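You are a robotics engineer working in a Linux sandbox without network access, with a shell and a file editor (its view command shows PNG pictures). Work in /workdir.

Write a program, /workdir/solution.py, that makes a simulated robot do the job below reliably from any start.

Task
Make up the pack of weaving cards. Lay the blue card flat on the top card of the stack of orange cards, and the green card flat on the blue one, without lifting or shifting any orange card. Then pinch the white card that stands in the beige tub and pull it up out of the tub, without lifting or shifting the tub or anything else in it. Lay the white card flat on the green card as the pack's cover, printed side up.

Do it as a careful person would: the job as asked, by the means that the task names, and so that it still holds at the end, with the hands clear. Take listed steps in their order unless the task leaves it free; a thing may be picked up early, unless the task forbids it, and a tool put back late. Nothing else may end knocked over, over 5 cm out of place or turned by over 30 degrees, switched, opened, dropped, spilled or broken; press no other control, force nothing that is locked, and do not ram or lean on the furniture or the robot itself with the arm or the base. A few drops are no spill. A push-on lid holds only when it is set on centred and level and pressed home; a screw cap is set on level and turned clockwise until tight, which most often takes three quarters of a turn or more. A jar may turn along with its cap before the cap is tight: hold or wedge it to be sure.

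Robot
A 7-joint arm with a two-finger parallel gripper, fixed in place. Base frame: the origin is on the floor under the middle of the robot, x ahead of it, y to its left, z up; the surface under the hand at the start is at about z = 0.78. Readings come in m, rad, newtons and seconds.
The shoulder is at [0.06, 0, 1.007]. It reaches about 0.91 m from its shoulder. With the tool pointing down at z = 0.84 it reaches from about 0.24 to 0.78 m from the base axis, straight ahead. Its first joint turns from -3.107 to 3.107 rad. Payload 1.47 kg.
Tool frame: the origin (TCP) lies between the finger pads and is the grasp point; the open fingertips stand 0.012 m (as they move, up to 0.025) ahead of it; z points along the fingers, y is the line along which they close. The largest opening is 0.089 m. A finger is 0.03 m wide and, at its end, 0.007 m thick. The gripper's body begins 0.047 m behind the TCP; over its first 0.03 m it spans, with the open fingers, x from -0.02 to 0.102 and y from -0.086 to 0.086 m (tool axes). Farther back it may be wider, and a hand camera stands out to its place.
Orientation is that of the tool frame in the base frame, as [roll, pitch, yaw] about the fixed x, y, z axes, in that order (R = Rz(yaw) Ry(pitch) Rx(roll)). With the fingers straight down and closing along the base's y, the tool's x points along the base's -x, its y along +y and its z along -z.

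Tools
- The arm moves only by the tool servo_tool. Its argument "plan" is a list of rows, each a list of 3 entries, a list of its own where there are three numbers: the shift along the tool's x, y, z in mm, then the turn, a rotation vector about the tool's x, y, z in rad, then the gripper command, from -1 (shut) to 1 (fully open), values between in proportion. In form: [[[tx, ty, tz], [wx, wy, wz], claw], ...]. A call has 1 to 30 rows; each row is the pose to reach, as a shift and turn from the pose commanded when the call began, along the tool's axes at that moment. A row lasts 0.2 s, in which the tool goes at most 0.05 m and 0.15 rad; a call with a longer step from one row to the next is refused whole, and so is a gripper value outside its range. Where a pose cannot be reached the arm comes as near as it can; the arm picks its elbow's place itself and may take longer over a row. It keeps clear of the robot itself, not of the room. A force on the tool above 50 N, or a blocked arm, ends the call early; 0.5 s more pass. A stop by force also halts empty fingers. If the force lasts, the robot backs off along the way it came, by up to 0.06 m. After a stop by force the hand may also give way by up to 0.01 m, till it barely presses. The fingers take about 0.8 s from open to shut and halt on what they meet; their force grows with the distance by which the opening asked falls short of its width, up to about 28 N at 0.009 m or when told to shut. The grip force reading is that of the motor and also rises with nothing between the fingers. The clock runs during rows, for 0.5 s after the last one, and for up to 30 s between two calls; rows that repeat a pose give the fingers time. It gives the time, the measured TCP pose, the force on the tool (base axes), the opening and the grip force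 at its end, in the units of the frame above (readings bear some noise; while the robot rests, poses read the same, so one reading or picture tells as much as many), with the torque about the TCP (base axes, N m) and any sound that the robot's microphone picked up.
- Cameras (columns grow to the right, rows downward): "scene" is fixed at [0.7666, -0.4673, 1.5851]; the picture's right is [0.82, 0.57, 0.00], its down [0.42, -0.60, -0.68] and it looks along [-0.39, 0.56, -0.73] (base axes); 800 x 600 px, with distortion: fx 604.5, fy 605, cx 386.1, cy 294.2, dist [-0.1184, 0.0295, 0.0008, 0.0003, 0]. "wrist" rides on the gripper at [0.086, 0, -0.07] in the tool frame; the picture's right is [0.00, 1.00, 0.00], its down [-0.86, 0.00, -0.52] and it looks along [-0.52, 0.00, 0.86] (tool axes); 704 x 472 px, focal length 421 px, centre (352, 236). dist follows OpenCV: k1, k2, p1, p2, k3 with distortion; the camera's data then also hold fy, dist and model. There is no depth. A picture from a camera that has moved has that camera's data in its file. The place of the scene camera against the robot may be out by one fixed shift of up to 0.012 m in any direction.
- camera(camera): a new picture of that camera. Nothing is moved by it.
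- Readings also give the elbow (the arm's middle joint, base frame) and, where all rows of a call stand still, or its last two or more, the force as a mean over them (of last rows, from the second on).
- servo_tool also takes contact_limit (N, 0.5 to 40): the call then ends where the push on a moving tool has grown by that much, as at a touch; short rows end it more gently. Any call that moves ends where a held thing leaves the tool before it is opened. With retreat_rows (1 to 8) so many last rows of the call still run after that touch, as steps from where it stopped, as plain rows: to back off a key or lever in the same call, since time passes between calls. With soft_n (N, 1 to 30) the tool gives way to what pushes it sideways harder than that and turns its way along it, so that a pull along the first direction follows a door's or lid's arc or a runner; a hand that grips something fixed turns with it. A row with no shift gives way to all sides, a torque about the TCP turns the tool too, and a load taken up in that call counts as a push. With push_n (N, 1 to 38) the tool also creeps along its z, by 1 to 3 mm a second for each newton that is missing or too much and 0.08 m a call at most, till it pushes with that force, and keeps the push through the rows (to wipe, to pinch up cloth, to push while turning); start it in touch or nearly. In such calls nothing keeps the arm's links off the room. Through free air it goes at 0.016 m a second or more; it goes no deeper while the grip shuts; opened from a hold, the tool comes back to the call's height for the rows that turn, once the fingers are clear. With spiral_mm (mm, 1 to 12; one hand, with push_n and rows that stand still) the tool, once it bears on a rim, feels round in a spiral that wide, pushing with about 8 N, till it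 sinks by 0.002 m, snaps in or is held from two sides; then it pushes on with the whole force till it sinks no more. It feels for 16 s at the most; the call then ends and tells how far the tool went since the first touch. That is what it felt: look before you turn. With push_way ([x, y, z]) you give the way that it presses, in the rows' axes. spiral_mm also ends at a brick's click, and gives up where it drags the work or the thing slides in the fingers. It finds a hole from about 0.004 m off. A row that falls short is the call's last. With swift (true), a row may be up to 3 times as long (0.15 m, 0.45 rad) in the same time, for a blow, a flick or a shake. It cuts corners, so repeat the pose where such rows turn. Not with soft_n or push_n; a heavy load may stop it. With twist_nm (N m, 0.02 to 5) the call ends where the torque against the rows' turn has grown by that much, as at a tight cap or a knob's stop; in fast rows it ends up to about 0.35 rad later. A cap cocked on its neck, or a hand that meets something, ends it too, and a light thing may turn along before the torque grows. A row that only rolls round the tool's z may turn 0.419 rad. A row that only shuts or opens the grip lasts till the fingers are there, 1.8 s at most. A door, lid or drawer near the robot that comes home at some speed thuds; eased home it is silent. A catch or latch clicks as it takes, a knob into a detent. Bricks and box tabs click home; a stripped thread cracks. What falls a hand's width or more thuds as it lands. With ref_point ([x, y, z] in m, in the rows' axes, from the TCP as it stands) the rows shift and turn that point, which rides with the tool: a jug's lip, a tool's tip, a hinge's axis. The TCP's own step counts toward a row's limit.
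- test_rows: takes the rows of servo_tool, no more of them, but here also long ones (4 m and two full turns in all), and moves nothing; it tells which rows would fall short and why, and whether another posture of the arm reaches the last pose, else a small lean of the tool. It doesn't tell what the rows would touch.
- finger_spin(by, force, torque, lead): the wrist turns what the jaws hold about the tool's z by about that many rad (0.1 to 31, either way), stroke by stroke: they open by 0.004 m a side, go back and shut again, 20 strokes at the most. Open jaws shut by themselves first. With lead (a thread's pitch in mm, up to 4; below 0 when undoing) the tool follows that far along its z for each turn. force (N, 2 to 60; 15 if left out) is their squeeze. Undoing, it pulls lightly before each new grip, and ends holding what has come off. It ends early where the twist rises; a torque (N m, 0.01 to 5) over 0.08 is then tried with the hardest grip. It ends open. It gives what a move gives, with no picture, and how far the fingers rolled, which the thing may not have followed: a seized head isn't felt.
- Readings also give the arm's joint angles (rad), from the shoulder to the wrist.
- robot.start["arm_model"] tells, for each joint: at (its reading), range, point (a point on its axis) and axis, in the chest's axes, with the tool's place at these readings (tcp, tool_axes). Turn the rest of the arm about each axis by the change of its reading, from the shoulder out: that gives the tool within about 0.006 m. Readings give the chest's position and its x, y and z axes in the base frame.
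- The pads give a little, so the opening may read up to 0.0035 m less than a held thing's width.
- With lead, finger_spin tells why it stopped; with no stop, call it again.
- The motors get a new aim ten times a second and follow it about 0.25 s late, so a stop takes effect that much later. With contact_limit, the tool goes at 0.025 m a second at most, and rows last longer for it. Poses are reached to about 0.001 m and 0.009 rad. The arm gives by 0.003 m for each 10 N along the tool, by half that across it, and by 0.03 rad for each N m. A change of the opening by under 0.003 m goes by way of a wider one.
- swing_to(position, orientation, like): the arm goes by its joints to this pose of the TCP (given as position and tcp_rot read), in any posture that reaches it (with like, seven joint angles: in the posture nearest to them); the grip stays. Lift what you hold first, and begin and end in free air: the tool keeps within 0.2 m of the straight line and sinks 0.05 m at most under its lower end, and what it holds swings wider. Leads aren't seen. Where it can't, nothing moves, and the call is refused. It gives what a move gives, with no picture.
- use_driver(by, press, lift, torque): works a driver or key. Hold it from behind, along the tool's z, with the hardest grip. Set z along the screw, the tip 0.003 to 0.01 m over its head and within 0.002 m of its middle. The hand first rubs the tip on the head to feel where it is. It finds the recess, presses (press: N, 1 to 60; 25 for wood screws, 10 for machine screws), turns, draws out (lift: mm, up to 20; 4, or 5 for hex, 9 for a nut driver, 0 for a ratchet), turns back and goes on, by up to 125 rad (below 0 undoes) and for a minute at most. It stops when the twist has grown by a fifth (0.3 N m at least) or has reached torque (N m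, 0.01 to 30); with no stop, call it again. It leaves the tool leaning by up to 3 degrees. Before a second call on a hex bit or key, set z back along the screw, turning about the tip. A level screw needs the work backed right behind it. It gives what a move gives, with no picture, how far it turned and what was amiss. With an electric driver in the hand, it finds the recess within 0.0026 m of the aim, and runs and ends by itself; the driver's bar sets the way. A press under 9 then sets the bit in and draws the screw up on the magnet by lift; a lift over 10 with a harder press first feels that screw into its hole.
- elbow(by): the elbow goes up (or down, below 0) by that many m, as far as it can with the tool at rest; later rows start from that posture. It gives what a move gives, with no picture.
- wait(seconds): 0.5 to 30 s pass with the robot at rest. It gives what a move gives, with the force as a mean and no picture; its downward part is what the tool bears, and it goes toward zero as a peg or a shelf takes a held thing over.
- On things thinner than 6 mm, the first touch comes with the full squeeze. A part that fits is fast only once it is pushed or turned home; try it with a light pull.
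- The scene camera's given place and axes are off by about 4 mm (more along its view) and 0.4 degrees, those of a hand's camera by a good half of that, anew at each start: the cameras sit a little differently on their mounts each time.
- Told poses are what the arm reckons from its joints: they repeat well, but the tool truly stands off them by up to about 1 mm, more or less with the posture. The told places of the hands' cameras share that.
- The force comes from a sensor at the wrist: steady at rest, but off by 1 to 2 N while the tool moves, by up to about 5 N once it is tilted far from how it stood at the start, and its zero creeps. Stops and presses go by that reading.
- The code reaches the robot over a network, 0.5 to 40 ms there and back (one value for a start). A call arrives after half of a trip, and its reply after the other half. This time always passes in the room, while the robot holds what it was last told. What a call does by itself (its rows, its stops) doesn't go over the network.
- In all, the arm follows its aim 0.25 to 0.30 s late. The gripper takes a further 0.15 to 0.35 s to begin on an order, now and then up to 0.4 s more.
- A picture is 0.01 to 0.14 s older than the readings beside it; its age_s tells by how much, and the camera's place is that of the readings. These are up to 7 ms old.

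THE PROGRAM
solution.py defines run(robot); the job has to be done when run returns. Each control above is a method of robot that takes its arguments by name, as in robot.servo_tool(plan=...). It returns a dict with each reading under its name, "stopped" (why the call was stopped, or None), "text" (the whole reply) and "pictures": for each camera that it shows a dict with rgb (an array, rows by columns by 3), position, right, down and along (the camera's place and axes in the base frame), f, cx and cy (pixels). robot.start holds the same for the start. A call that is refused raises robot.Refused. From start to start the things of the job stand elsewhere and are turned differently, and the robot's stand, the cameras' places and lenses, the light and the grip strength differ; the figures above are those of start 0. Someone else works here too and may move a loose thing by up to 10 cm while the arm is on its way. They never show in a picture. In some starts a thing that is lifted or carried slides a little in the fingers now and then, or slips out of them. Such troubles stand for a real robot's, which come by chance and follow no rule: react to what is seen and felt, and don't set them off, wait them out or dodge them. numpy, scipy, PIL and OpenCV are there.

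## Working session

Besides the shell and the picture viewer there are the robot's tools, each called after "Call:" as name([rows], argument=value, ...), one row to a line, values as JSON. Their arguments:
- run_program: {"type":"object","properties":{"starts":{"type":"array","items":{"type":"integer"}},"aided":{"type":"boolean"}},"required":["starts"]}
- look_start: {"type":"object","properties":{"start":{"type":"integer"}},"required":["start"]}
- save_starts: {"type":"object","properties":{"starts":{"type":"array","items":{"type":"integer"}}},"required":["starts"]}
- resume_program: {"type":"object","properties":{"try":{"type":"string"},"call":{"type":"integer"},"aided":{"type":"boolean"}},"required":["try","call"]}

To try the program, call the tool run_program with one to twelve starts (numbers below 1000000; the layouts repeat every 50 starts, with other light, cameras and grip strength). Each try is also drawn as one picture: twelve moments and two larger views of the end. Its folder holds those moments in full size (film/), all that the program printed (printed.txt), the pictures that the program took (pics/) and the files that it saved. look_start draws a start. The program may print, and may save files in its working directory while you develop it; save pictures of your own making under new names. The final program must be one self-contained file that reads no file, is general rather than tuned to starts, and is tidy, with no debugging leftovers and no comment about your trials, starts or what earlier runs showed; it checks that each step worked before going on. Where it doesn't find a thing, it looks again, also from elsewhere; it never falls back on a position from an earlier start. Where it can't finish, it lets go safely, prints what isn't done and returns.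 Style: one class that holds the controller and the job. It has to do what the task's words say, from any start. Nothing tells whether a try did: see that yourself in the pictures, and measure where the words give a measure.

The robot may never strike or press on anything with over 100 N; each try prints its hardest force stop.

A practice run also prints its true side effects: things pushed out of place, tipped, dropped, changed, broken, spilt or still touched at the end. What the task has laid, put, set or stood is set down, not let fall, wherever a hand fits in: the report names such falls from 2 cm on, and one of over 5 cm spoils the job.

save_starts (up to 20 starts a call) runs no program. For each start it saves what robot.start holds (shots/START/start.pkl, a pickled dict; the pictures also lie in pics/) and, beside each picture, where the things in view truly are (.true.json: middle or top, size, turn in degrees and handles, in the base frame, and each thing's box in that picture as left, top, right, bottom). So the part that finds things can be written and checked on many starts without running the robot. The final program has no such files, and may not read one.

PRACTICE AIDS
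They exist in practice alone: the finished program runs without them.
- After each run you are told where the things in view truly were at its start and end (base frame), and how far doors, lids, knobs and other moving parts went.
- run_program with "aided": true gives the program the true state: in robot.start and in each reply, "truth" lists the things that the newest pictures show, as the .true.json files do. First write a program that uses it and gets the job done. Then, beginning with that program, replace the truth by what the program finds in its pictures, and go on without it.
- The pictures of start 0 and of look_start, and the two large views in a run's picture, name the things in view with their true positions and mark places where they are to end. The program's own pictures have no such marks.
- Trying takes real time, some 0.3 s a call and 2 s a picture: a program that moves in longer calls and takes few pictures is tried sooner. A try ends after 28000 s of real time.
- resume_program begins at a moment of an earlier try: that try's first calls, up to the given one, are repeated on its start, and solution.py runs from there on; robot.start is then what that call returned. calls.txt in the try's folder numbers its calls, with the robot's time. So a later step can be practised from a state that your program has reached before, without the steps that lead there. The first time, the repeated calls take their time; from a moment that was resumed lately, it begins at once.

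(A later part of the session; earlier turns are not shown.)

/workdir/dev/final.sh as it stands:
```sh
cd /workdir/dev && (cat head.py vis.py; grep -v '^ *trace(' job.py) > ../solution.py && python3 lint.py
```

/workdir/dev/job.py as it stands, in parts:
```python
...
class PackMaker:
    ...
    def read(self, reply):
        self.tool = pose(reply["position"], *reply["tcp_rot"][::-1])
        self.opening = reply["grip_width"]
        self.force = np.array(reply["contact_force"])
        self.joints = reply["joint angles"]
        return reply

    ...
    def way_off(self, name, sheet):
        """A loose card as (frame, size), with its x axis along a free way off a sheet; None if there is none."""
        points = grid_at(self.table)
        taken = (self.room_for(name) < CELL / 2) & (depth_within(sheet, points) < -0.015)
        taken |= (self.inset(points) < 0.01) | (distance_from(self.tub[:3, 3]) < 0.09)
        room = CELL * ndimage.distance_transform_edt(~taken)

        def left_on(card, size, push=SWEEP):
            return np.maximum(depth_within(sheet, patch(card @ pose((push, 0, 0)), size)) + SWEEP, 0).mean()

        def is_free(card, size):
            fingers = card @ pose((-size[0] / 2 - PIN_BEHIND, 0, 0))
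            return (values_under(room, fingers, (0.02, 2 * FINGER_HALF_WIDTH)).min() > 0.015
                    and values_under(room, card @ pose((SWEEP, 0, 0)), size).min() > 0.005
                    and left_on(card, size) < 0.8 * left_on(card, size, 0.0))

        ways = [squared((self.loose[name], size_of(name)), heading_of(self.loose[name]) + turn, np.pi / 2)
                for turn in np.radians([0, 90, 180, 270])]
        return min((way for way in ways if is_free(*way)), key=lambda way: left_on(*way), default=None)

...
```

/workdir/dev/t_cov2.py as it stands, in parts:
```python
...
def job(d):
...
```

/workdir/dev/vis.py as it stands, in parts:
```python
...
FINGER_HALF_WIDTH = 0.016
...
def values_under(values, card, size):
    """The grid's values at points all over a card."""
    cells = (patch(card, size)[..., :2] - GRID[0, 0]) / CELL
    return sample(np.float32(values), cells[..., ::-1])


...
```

```bash
cd /workdir; sed -n 420,770p dev/job.py
```

```text
            return np.maximum(depth_within(sheet, patch(card @ pose((push, 0, 0)), size)) + SWEEP, 0).mean()

        def is_free(card, size):
            fingers = card @ pose((-size[0] / 2 - PIN_BEHIND, 0, 0))
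            return (values_under(room, fingers, (0.02, 2 * FINGER_HALF_WIDTH)).min() > 0.015
                    and values_under(room, card @ pose((SWEEP, 0, 0)), size).min() > 0.005
                    and left_on(card, size) < 0.8 * left_on(card, size, 0.0))

        ways = [squared((self.loose[name], size_of(name)), heading_of(self.loose[name]) + turn, np.pi / 2)
                for turn in np.radians([0, 90, 180, 270])]
        return min((way for way in ways if is_free(*way)), key=lambda way: left_on(*way), default=None)

    def push_off(self, name, card, size):
        """Pushes a card along its x axis off a sheet, which it would drag along if it were pressed.

        The fingers come down behind the card and spread: one stays and holds
        the sheet, the other pushes the card by its edge.
        """
        ahead, across = card[:3, 0], heading_of(card) + np.pi / 2
        place = card[:3, 3] - ahead * (size[0] / 2 + PIN_BEHIND)
        heading = self.pressing_heading(np.array([place, place + ahead * SWEEP / 2]), 0.0, (across, across + np.pi))
        self.press(hand(place, heading), PIN_STANCE, PIN_FORCE)
        openings = PIN_STANCE + np.repeat(np.linspace(0, SWEEP, 13)[1:], 2)
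        shifts = [ahead * (opening - PIN_STANCE) / 2 + (0, 0, tip_ahead(opening) - tip_ahead(PIN_STANCE))
                  for opening in openings]
        self.bear_down([shifted(self.tool, shift) for shift in shifts], PIN_FORCE, openings)
        self.loose[name] = shifted(self.loose[name], ahead * SWEEP)
        self.lift_off()

    def draw_off(self, name):
        """Gets a card away, without turning it, from what lies beside or beneath it."""
        sheet = self.sheet_under(name)
        self.locate(name)
        card = self.loose[name]
        way = None if sheet is None else self.way_off(name, sheet)
        trace(name, "DRAW OFF", card[:3, 3], None if sheet is None else (sheet[0][:3, 3], np.degrees(heading_of(sheet[0])), sheet[1], "depth", 1000 * depth_within(sheet, patch(card, size_of(name))).max(), "way", way and np.degrees(heading_of(way[0]))))
        covers_card = any(apart(card, other) < 0.03 for key, other in self.loose.items() if key != name)
        if covers_card or (way is None and apart(card, self.pack) < 0.25 and self.overlap(name, card) > 0.25):
            raise Stuck(f"the {name} card lies on something that would be dragged along with it")
        if way is not None:
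            self.push_off(name, *way)
        else:
            route = self.route_to_edge(name)
            self.stroke(name, resampled([card[:2, 3], *route[3:], route[-1]], 0.004, 0.06), 0.0)

    def slide_to_edge(self, name):
        """Slides a card until it lies square to the table's edge and overhangs it."""
        period = np.pi if name == "white" else np.pi / 2
        wanted = COVER_INSET if name == "white" else CARD_INSET
        pictures = []
        for _ in range(24):
            picture = self.locate(name)
            pictures.append(without(picture, self.loose[name], size_of(name)))
            middle = self.loose[name][:3, 3]
            room = values_under(self.room_for(name), self.loose[name], size_of(name)).min()
            if room < (0.022 if self.inset(middle) > 0.1 else 0):
                self.draw_off(name)
                continue
            if self.inset(middle) < 0.06 and abs(middle[1]) > 0.27:
                self.measure_edge(pictures[-2:], middle)
            inset, inward = self.inset(middle), self.edge[:2, 0]
            skew = wrap(heading_of(self.edge) - heading_of(self.loose[name]), period)
            route = self.route_to_edge(name)
            in_berth = inset < 0.06 and abs((route[-1] - middle[:2]) @ self.edge[:2, 1]) < 0.025
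            trace(name, "at", middle, "inset %.1f skew %.1f" % (inset * 1000, np.degrees(skew)), "berth", route[-1], "table %.4f" % self.table, "overlap %.2f" % self.overlap(name, self.loose[name]), "room %.0f" % (1000 * values_under(self.room_for(name), self.loose[name], size_of(name)).min()))
            if in_berth and abs(skew) < np.radians(3) and abs(inset - wanted) < 0.0025:
                return
            route = np.array([middle[:2]] if in_berth else [middle[:2], *route[2:-1], route[-1]])
            end = route[-1] + inward * (wanted - self.inset(np.r_[route[-1], self.table]))
            spare = abs(skew) * TURNING_RUN - length_of([*route, end])
            if abs(skew) > np.radians(2) and spare > 0:
                route = np.array([*route, route[-1] + inward * (spare / 2 + 0.003)])
            places = resampled([*route, end], 0.004, 0.12)
            most = length_of(places) / TURNING_RUN
            self.stroke(name, places, np.clip(skew / TURN_FOLLOWED, -most, most))
        raise Setback("the card does not come to the edge")

    # ------------------------------------------------------- picking and laying

    def pinch(self, card, size):
        """Closes on a card's two sides, and makes sure that it is between the fingers."""
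        self.grip(size[1] - SQUEEZE)
        trace("pinch %.4f of %.4f" % (self.opening, size[1]), self.force)
        if abs(self.opening - size[1]) > 0.0035:
            raise Setback("the fingers have missed it")
        self.held = (np.linalg.inv(self.tool) @ card, size)

    def holding(self):
        return self.held is not None and self.opening > self.held[1][1] - 0.0045

    def check_hold(self, name):
        """Sees how the card sits in the fingers; returns the picture."""
        seat, size = self.held
        picture = self.look()
        if not self.holding():
            raise Setback("it is not in the fingers")
        card, quality = find_held_card(picture, name, self.tool @ seat, size)
        trace("hold", (d := np.linalg.inv(self.tool @ seat) @ card)[:3, 3] * 1000, np.degrees(Rotation.from_matrix(d[:3, :3]).as_rotvec()), "q %.2f w %.4f" % (quality, self.opening))
        if quality < 0.65:
            raise Setback("its place in the fingers is unclear")
        self.held = (np.linalg.inv(self.tool) @ card, size)
        return picture

    def holding_at(self, card):
        """The tool pose that puts the held card into this frame."""
        return card @ np.linalg.inv(self.held[0])

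    def take_from_edge(self, name):
        period = np.pi if name == "white" else np.pi / 2
        card, size = squared((self.loose[name], size_of(name)), heading_of(self.edge), period)
        opening = min(size[1] + 0.016, FULL_OPENING)
        beside = apply(card, [(0, s * (opening / 2 + 0.008), 0) for s in (1, -1)])
        goal = pinch_pose(card, -self.inset(beside).max() - EDGE_GAP, CARD_LEAN, size[1], 0.004)
        self.swing(goal)
        self.move(self.raised(goal, LOOK_HEIGHT), opening=opening)
        self.move(shifted(goal, (0, 0, 0.05)))
        seen, quality = fit_card(self.look(), name, self.loose[name], LYING)
        trace("before pinch", (seen - card)[:3, 3] * 1000, "q %.2f" % quality)
        if quality < 0.6 or apart(seen, card) > 0.005:
            raise Setback("it has moved")
        goal, card = (shifted(frame, (seen - card)[:3, 3]) for frame in (goal, card))
        self.move(shifted(goal, (0, 0, 0.018)))
        if self.feel(goal):
            raise Setback("the fingers have met the table")
        self.pinch(card, size)
        self.move(shifted(self.tool, (0, 0, 0.018)), step=0.005)
        inside = shifted(card, 0.04 * self.edge[:3, 0] + (0, 0, CARRY_HEIGHT))
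        self.move(self.holding_at(inside), step=0.015)
        if card[1, 3] < max(self.tub[1, 3], 0) + 0.1:
            self.line_up()

    def tub_grasp(self, cover):
        """The deepest pinch on the standing white card that stays over the rim, and whether it does."""
        for depth in np.arange(0.024, 0.006, -0.001):
            goal = pinch_pose(cover, depth - COVER[0] / 2, COVER_LEAN, COVER[1])
            if lowest_fingertip(goal, COVER[1]) > self.table + TUB_HEIGHT + 0.0025:
                return goal, True
        return goal, False

    def close_in(self, cover):
        """Brings the open fingers over the standing white card; returns that card, if it is seen from there."""
        goal, _ = self.tub_grasp(cover)
        self.swing(goal)
        for _ in range(3):
            self.travel(shifted(goal, (0, 0, 0.045)), FULL_OPENING)
            picture = self.look()
            cover, quality = refit_standing_cover(picture, cover)
            trace("cover close", cover[:3, 3], "q %.2f" % quality, np.degrees(tilt_of(cover)), shows_print(picture, cover))
            if quality < 0.75 or not shows_print(picture, cover):
                return None
            aimed, (goal, _) = goal, self.tub_grasp(cover)
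            if np.linalg.norm((goal - aimed)[:3, 3]) < 0.005:
                break
        return cover

    def hover_over_tub(self):
        """Looks into the tub from one side after another, and closes in on the white card if it is there."""
        for heading in (0.0, -np.pi / 2, np.pi / 2):
            picture = self.locate_tub(heading)
            cover, quality = find_standing_cover(picture, self.tub)
            trace("cover", cover[:3, 3], np.degrees([heading_of(cover), tilt_of(cover)]), "q %.2f" % quality, shows_print(picture, cover), "edge on", edge_on(picture, cover), self.joints)
            cover = self.close_in(cover) if quality > 0.6 and not edge_on(picture, cover) else None
            if cover is not None:
                return cover
        return None

    def take_from_tub(self, cover):
        goal, over_rim = self.tub_grasp(cover)
        if not over_rim:
            raise Setback("too little of it stands over the rim")
        self.move(shifted(goal, (0, 0, 0.025)))
        if self.feel(goal, 3.0):
            raise Setback("the fingers have met the tub")
        self.pinch(cover, COVER)
        self.move(shifted(self.tool, (0, 0, 0.02)), step=0.005)
        self.move(shifted(self.tool, (0, 0, 0.095)), step=0.015)
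        self.check_hold("white")
        self.line_up()

    def line_up(self):
        """Takes a held card, over everything, to where it faces the pack from short of the chart."""
        self.swing(hand(self.pack[:3, 3] - 0.32 * self.pack[:3, 0], heading_of(self.pack), CARD_LEAN / 2))

    def carry(self, name):
        """Brings the held card over the pack: low, clear of the tub, and over as little clutter as may be."""
        heading = heading_of(self.pack)
        height = COVER_CARRY_HEIGHT if name == "white" else CARRY_HEIGHT
        start = (self.tool @ self.held[0])[:3, 3]
        high = start[2] > self.table + TUB_HEIGHT
        behind, room = self.tub[:3, 3] + 0.04 * unit(heading), 0.2
        aside = np.abs((GRID - self.pack[:2, 3]) @ self.pack[:2, 1])
        cost = 1 + np.clip((0.07 - self.room_for(name)) / 0.03, 0, 1) * (1 + aside / 0.02)
        if not high:
            cost += 3 * crowding(distance_from(behind), room)
        route = cheapest_route(start, cost, 1e3 * distance_from(self.pack[:3, 3]))
        places = resampled([start[:2], *route[2:-2], self.pack[:2, 3]], 0.024)[1:]
        # Where the hand lines up with the arm, a dip keeps the wrist bent so that it doesn't flip.
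        dips = CARRY_DIP * np.interp(heading - bearing(places.T), (-0.15, -0.03, 0.15, 0.35), (0, 1, 1, 0))
        goals = [self.holding_at(pose((*place, self.table + height), heading, dip * (name != "white")))
                 for place, dip in zip(places, dips)]
        if high:
            blocked = np.flatnonzero(np.linalg.norm(places[:-1] - behind[:2], axis=1) < room)
            goals = goals[blocked[-1] + 1 if len(blocked) else 0:]
            goals.insert(0, self.raised(goals[0], self.tool[2, 3] - self.table))
        self.move(*goals, step=0.03)
        self.check_hold(name)

    def laying_pose(self):
        """The tool that rests the held card's front on the pack, with the hand clear of the pack."""
        straddles = self.held[1][1] > max(CARD) + 0.01
        floor = self.table + 0.004 if straddles else self.pack[2, 3] + 0.0005
        for dip in np.radians(np.arange(0, 12.1 if straddles else 18.1, 0.5)):
            card = self.pack @ pose((CARD[0] / 2, 0, CARD_THICKNESS + 0.0007), 0, dip) @ pose((-CARD[0] / 2, 0, 0))
            goal = self.holding_at(card)
            lacking = floor - lowest_fingertip(goal, self.opening, 0 if straddles else 0.002)
            if lacking < 0 and tilt_of(goal @ DOWN) < GREATEST_LEAN:
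                break
        trace("dip %.1f lacking %.1f" % (np.degrees(dip), lacking * 1000))
        return shifted(goal, (0, 0, max(lacking, 0)))

    def set_down(self, name):
        self.move(shifted(self.laying_pose(), (0, 0, 0.012)), step=0.02)
        self.check_hold(name)
        goal = self.laying_pose()
        self.feel(goal, 2.5)
        trace("down", (self.tool - goal)[:3, 3] * 1000, self.force, self.joints)
        self.release(name)

    def release(self, name):
        """Opens the fingers, notes where the card is likely to lie, and draws the hand up."""
        seat, size = self.held
        card = self.tool @ seat
        self.loose[name] = pose((*card[:2, 3], self.table + CARD_THICKNESS), heading_of(card))
        self.held = None
        self.grip(min(size[1] + 0.014, FULL_OPENING))
        self.send(self.between(self.tool, shifted(self.tool, (0, 0, 0.025)), 0.008))

    def recover(self, name):
        """Frees the hand after a setback; a card that it still holds is taken up for a new approach."""
        if self.held is not None:
            self.grip(self.asked)
            if not self.holding():
                self.release(name)
        self.send(self.between(self.tool, self.raised(self.tool, SAFE_HEIGHT), 0.02))
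        if self.held is not None:
            self.line_up()

    def fetch(self, name):
        cover = self.hover_over_tub() if name == "white" else None
        if cover is not None:
            self.take_from_tub(cover)
        elif name in self.loose:
            self.slide_to_edge(name)
            self.take_from_edge(name)
        else:
            raise Setback("it is not to be seen in the tub")

    def is_laid(self, name):
        """Whether the card, if it was let go near the pack, is seen to cover the one before it."""
        if self.held is not None or name not in self.loose or apart(self.loose[name], self.pack) > 0.12:
            return False
        picture = self.look_at_pack(0.24 if name == "white" else 0.18)
        if self.sight_pack(picture):
            return False
        sightings = self.near_pack(picture, name, 0.035, LYING)
        trace("laid", name, [((c - self.pack)[:3, 3] * 1000, round(float(np.degrees(wrap(heading_of(c) - heading_of(self.pack), np.pi / 2)))), round(float(q), 2)) for c, q in sightings])
        if name == "white":
            card = best_of([(card, quality) for card, quality in sightings if shows_print(picture, card)], 0.8)
        else:
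            card = best_of(sightings, 0.45)    # slivers of the card beneath blur its sides
        if card is not None and apart(card, self.pack) > GREATEST_OFFSET:
            raise Stuck(f"the {name} card lies off the pack's middle")
        return card is not None

    def lay(self, name):
        """Puts one card on the pack, finding it again as often as it gets away."""
        for attempt in range(ATTEMPTS):
            try:
                if attempt:
                    self.recover(name)
                if self.is_laid(name):
                    return
                if self.held is None:
                    self.fetch(name)
                self.check_hold(name)
                self.carry(name)
                self.set_down(name)
                if self.is_laid(name):
                    return
                raise Setback("it is not to be seen on the pack")
            except Setback as setback:
                print(f"The {name} card: {setback}.")
        raise Stuck(f"the {name} card could not be laid")

    # ------------------------------------------------------------------ the job

    def measure_stack(self):
        """Takes the top orange card's place from close by, with its x axis pointing away from the robot."""
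        for _ in range(3):
            self.pack = squared((self.pack, CARD), bearing(self.pack[:3, 3]) / 2, np.pi / 2)[0]
            if self.sight_pack(self.look_at_pack(0.18)):
                return
            self.survey()
        raise Stuck("the orange stack is not to be seen from close by")

    def make_up(self):
        self.survey()
        self.measure_stack()
        trace("edge", self.edge[:3, 3], "tub", self.tub[:3, 3], "pack", self.pack[:3, 3], np.degrees(heading_of(self.pack)))
        while self.to_lay:
            self.lay(self.to_lay[0])
            self.top = self.to_lay.pop(0)
            del self.loose[self.top]
            self.pack = shifted(self.pack, (0, 0, CARD_THICKNESS))

    def withdraw(self):
        """Puts a card that it still holds down on the barest part of the table, and raises the hand."""
        if self.holding():
            points = grid_at(self.table)
            room = np.minimum.reduce([self.clearance, self.inset(points), distance_from(self.tub[:3, 3]) - 0.15,
                                      0.7 - distance_from(np.zeros(2)), distance_from(np.zeros(2)) - 0.35])
            goal = self.holding_at(pose(points[np.unravel_index(np.argmax(room), room.shape)]))
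            self.travel(shifted(goal, (0, 0, 0.04)))
            self.feel(goal)
        if self.held is not None:
            self.release(self.to_lay[0])
        self.send(self.between(self.tool, self.raised(self.tool, SAFE_HEIGHT), 0.03))

    def run(self):
        for stage in (self.make_up, self.withdraw):
            try:
                stage()
            except (Stuck, Setback, self.robot.Refused) as reason:
                print(f"Stopped: {reason}.")
        if self.to_lay:
            print(f"Not done: the pack lacks the {', the '.join(self.to_lay)} card.")
        else:
            print("The pack is made up: blue, green and the white cover.")


def run(robot):
    PackMaker(robot).run()
```

```bash
cd /workdir; cat dev/t_way.py; sed -n 1,120p dev/vis.py
```

```text
# offline: which way does way_off choose, over the real layouts and over a grid of places on the chart
import sys,types; sys.path.insert(0,'/workdir/dev')
from dat import *
ns={}; exec(open('/workdir/dev/vis.py').read()+"".join(l for l in open('/workdir/dev/job.py') if not l.strip().startswith('trace(')),ns)
globals().update(ns)
def maker(run):
    L=looks(run); l=[x for x in L if x['edge'] is not None][1]
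    m=PackMaker.__new__(PackMaker); m.table=0.78; m.edge=l['edge']; m.tub=l['tub']; m.pack=l['pack']; m.loose=dict(l['loose'])
    ps=[pic(dict(x,cast=l['cast'])) for x in L[:4]]; points=grid_at(m.table)
    bare=np.any([bare_wood(p,points) for p in ps],0)
    bare|=(m.inset(points)<0.015)|(distance_from(m.tub[:3,3])<0.11)
    for card in m.loose.values(): bare|=np.abs(apply(np.linalg.inv(card),points)).max(-1)<max(CARD)/2+0.008
    m.clearance=CELL*ndimage.distance_transform_edt(bare)
    return m,(pose(m.pack[:3,3]*(1,1,0)+(-0.116,0.049,0.78),np.radians(-2)),CHART)
for run,n in (('073_start40','green'),('074_start234','green'),('074_start200','blue'),('074_start211','blue'),('074_start212','blue'),('074_start217','blue')):
    m,ch=maker(run); w=m.way_off(n,ch); print(run,w and round(np.degrees(heading_of(w[0]))), 'room',round(1000*values_under(m.room_for(n),m.loose[n],CARD).min()))
for run in('074_start217','074_start212'):
  m,ch=maker(run); m.loose.pop('green')
  for hd in (7,45):
    print(run,'heading',hd)
    for x in np.arange(-0.06,-0.215,-0.02):
        row=[]
        for y in np.arange(0.16,-0.09,-0.02):
            m.loose['blue']=pose(m.pack[:3,3]*(1,1,0)+(x,y,0.78),np.radians(hd))
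            if depth_within(ch,patch(m.loose['blue'],CARD)).max()<-0.003: row.append('   .'); continue
            w=m.way_off('blue',ch); row.append('%4d'%round(np.degrees(heading_of(w[0]))) if w else ('   S' if m.overlap('blue',m.loose['blue'])>0.25 else '   p'))
        print('%5.2f'%x,*row)
import cv2
import numpy as np
from scipy import ndimage, sparse
from scipy.optimize import least_squares
from scipy.sparse.csgraph import dijkstra
from scipy.spatial.transform import Rotation

# The things of the job (m).
CARD = (0.0584, 0.0612)
CARD_THICKNESS = 0.0008
COVER = (0.127, 0.0764)
COVER_RULE = 0.0188          # the red rule, from the cover's middle line
CHART = (0.118, 0.176)       # the sheet of paper beside the stack
TUB_RADIUS = 0.0627
TUB_HEIGHT = 0.095
TUB_REACH = 0.075            # its radius with the white card's corners

# The robot (m).
FULL_OPENING = 0.0887
FINGER_HALF_WIDTH = 0.016
SHOULDER = np.array([0.06, 0.0, 1.007])
WRIST_BEHIND = 0.247         # along the tool's axis, from the TCP
WRIST_OFFSET = 0.076         # from that axis, toward the shoulder
ARM_LENGTH = 0.62            # from shoulder to wrist, with the elbow still a little bent
ARM_FOLDED = 0.15            # the same, with the elbow nearly at its stop

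# Heights over the table (m) and places to look from.
TABLE_HEIGHT = 0.78          # roughly; the first touch tells it
CARRY_HEIGHT = 0.045
COVER_CARRY_HEIGHT = 0.075   # its far end clears the pack even if it droops
LOOK_HEIGHT = 0.12
SAFE_HEIGHT = 0.19
SWING_HEIGHT = 0.27
SURVEY_HEIGHT = 0.45
VIEWPOINTS = ((0.40, -0.22), (0.46, 0.10), (0.40, 0.44), (0.64, 0.26),
              (0.58, 0.50), (0.60, -0.08), (0.36, 0.24), (0.52, -0.36))

# Sliding, pinching and retrying.
STANCE = 0.02                # the opening while the fingertips press on a card
PRESS_FORCE = 9.0
PIN_STANCE = 0.004           # the opening as they come down on a sheet, behind a card
PIN_BEHIND = 0.014           # their middle, from the card's edge
PIN_FORCE = 5.0
SWEEP = 0.044                # how far they then spread
TURNING_RUN = 0.08           # a card turns well only while it slides: m for each rad
TURN_FOLLOWED = 0.85         # the share of the hand's turn that the card follows
CARD_INSET = 0.0075          # how far inside the edge an overhanging card's middle stays
COVER_INSET = 0.033
EDGE_GAP = 0.0015
CARD_LEAN = np.radians(38)
COVER_LEAN = np.radians(42)
GREATEST_LEAN = np.radians(50)
CARRY_DIP = np.radians(20)
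SQUEEZE = 0.006
GREATEST_OFFSET = 0.018      # of a laid card from the pack's middle
ATTEMPTS = 6

DARK = 40                    # the brightness under which colours can't be told
WOOD = (0.145, -0.27)        # the table's red and blue tints in plain light

# How far a fitted outline may plausibly shift along (m), and turn about (rad), its own axes.
FLAT = (0.05, 0.05, 0, 0, 0, 1)
LYING = (0.05, 0.05, 0.002, 0, 0, 1)
LEVEL = (0.05, 0.05, 0.02, 0, 0, 1)
ANY = (0.03, 0.03, 0.03, 0.5, 0.5, 0.5)
PINCHED = (0.005, 0.001, 0.003, 0.02, 0.08, 0.02)


# ---------------------------------------------------------------- geometry

def pose(position=(0, 0, 0), heading=0.0, pitch=0.0, roll=0.0):
    """A 4 x 4 pose; a positive pitch dips its x axis."""
    result = np.eye(4)
    result[:3, :3] = Rotation.from_euler("ZYX", [heading, pitch, roll]).as_matrix()
    result[:3, 3] = position
    return result


def apply(frame, points):
    return np.asarray(points, float) @ frame[:3, :3].T + frame[:3, 3]


def shifted(frame, by):
    return pose(by) @ frame


def heading_of(frame):
    return np.arctan2(-frame[0, 1], frame[1, 1])


def tilt_of(frame):
    return np.arccos(np.clip(frame[2, 2], -1, 1))


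def apart(frame, other):
    """The distance of two frames, seen from above."""
    return np.linalg.norm((frame - other)[:2, 3])


def wrap(angle, period=2 * np.pi):
    return (angle + period / 2) % period - period / 2


def unit(heading):
    return np.array([np.cos(heading), np.sin(heading), 0.0])


def size_of(name):
    return COVER if name == "white" else CARD


def tip_ahead(opening):
    """How far the linkage holds the fingertips ahead of the TCP."""
    return np.sqrt(0.055 ** 2 - (opening / 2 - 0.009) ** 2) - 0.030


def segment(start, end, outward, count):
    """Samples of a straight edge: rows of point, direction and outward side."""
    start, end = np.array(start, float), np.array(end, float)
    along = (end - start) / np.linalg.norm(end - start)
```

```bash
cd /workdir; cp dev/job.py dev/job_077.py; python3 - <<'E'
p='dev/job.py'
s=open(p).read()
old='''            return (values_under(room, fingers, (0.02, 2 * FINGER_HALF_WIDTH)).min() > 0.015
                    and values_under'''
new='''            return (card[:3, 0] @ self.edge[:3, 0] < 0.2
                    and values_under(room, fingers, (0.02, 2 * FINGER_HALF_WIDTH)).min() > 0.015
                    and values_under'''
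assert old in s
s=s.replace(old,new)
open(p,'w').write(s)
E
python3 dev/t_way.py
```

```text
073_start40 -178 room 10
074_start234 -144 room 11
074_start200 158 room 10
074_start211 149 room 12
074_start212 173 room 11
074_start217 -139 room 13
074_start217 heading 7
-0.06   97    p    S    S    S    S    S    S    S    S    S    S    .
-0.08    p   97   97   97   97    S    S  -83    S    S    S    S    .
-0.10    p    S    S    S   97    S    S  -83    S    S    S    S    .
-0.12    p    S    S -173 -173 -173 -173 -173  -83 -173 -173    S    .
-0.14    p -173 -173 -173 -173 -173 -173 -173 -173 -173 -173    p    .
-0.16   97   97 -173 -173 -173 -173 -173 -173 -173 -173 -173    p    .
-0.18   97   97 -173 -173 -173 -173 -173 -173 -173 -173 -173  -83    .
-0.20 -173 -173 -173 -173 -173 -173 -173 -173 -173 -173 -173 -173    .
074_start217 heading 45
-0.06    p    p    S    S    S    S    S    S    S    S    S    p    S
-0.08    p    S    S    S    S    S    S    S    S    S    S    S    S
-0.10    p    S    S    S    S    S    S    S -135    S    S    S    S
-0.12    p    S    S  135  135  135 -135 -135 -135 -135    S    S    S
-0.14    p    S  135  135  135  135  135 -135 -135 -135 -135 -135    p
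-0.16  135  135  135  135  135  135  135  135 -135 -135 -135 -135    p
-0.18  135  135  135  135  135  135  135  135  135 -135 -135 -135 -135
-0.20    .  135  135  135  135  135  135  135  135  135 -135 -135    .
074_start212 heading 7
-0.06    p    S    S    S    S    S    S    S    S    S    p    p    .
-0.08    p    S    S    S    S    S    S  -83    S    S    S    S    .
-0.10   97    S   97    S   97    S    S  -83    S    S    S    S    .
-0.12   97   97   97   97 -173 -173 -173 -173  -83 -173 -173    S    .
-0.14   97   97   97 -173 -173 -173 -173 -173 -173 -173 -173    p    .
-0.16   97   97 -173 -173 -173 -173 -173 -173 -173 -173 -173    p    .
-0.18   97 -173 -173 -173 -173 -173 -173 -173 -173 -173 -173  -83    .
-0.20 -173 -173 -173 -173 -173 -173 -173 -173 -173 -173 -173 -173    .
074_start212 heading 45
-0.06    p    S    S    S    S    S    S    S    S    S    p    p    S
-0.08    p    S    S    S    S    S    S    S    S    S    S    S    S
-0.10    p    S  135  135    S    S    S    S -135    S    S    S    S
-0.12  135  135  135  135  135  135 -135 -135 -135 -135    S    S    S
-0.14  135  135  135  135  135  135  135 -135 -135 -135 -135    p    p
-0.16  135  135  135  135  135  135  135  135 -135 -135 -135 -135    p
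-0.18  135  135  135  135  135  135  135  135  135 -135 -135 -135 -135
-0.20    .  135  135  135  135  135  135  135  135  135 -135 -135    .
```

```bash
cd /workdir; cat > dev/head.py <<'E'
"""Makes up the pack of weaving cards.

The wrist camera finds the table's edge, the cards, the stack and the tub. A
card that lies flat is slid under the fingertips until it overhangs the edge,
pinched there by its two sides and set down on the pack; one that lies on the
chart is first pushed off it while a finger holds the sheet. The white card is
pinched by its sides over the rim of the tub, drawn up and set down likewise.
Each step is checked in a picture, and a card that gets away is fetched again.
"""
E
python3 - <<'E'
p='/workdir/dev/job.py'
s=open(p).read()
old='''        """A loose card as (frame, size), with its x axis along a free way off a sheet; None if there is none."""'''
new='''        """A loose card as (frame, size), its x axis along a free way off a sheet and not inward; or None."""'''
assert old in s
s=s.replace(old,new)
open(p,'w').write(s)
E
sh dev/final.sh; cp solution.py dev/clean_078.py; cp dev/job.py dev/job_078.py; cp dev/vis.py dev/vis_078.py; grep -n "trace\|exp12" solution.py; python3 -c "import ast;ast.parse(open('/workdir/solution.py').read())"; wc -l solution.py
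```

```text
1336 lines
1335 solution.py
```

Call:
run_program(starts=[90])

```text
start 90: the program ran to its end; ended at 217 s after 156 calls; force stops 0; side effects: none; picture: runs/078_start90/film.png
truly, at the start (base frame, m): blue card blank middle [0.413, 0.349, 0.78], turned -19.0 degrees; weaving card middle [0.749, 0.321, 0.789], turned -83.0 degrees; green card blank middle [0.559, 0.286, 0.781], turned -88.0 degrees; pasteboard stock card middle [0.381, 0.014, 0.845], turned 39.0 degrees; waste tub middle [0.402, 0.031, 0.828], turned -51.0 degrees
truly, at the end (base frame, m): pasteboard stock card middle [0.75, 0.32, 0.792], turned 7.0 degrees; waste tub middle [0.402, 0.031, 0.828], turned -51.0 degrees; weaving card middle [0.753, 0.319, 0.781], turned -77.0 degrees; threading chart middle [0.63, 0.37, 0.78], its own corners [[0.574, 0.46, 0.78], [0.568, 0.284, 0.78], [0.686, 0.28, 0.78], [0.692, 0.455, 0.78]], 100% lying open; bead box lid middle [0.671, 0.173, 0.805], turned to -0.0 degrees (shut 0.0, open 170.0); clear seed bead bag middle [0.782, 0.232, 0.783], turned -90.0 degrees; red bead box middle [0.671, 0.17, 0.792], turned -91.0 degrees; drop spindle middle [0.77, 0.529, 0.796], turned -13.0 degrees; old shell piece bag middle [0.786, 0.423, 0.786], turned -90.0 degrees; green bead bag middle [0.855, 0.329, 0.786], turned -90.0 degrees; amber bead bag middle [0.858, 0.276, 0.786], turned -90.0 degrees; gold bugle bead bag middle [0.78, 0.166, 0.783], turned -90.0 degrees; lace bobbin bag middle [0.679, 0.517, 0.789], turned -90.0 degrees; shell disc bag middle [0.871, 0.194, 0.784], turned -90.0 degrees; bag of spare bags middle [0.859, 0.459, 0.782], turned -90.0 degrees; dark seed bead bag middle [0.89, 0.424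, 0.783], turned -90.0 degrees
truly, parts that move: bead box lid turns from 0 (shut) to 170 (open) degrees: -0 at the start, -0 to -0 on the way, -0 at the end
The pack is made up: blue, green and the white cover.
```

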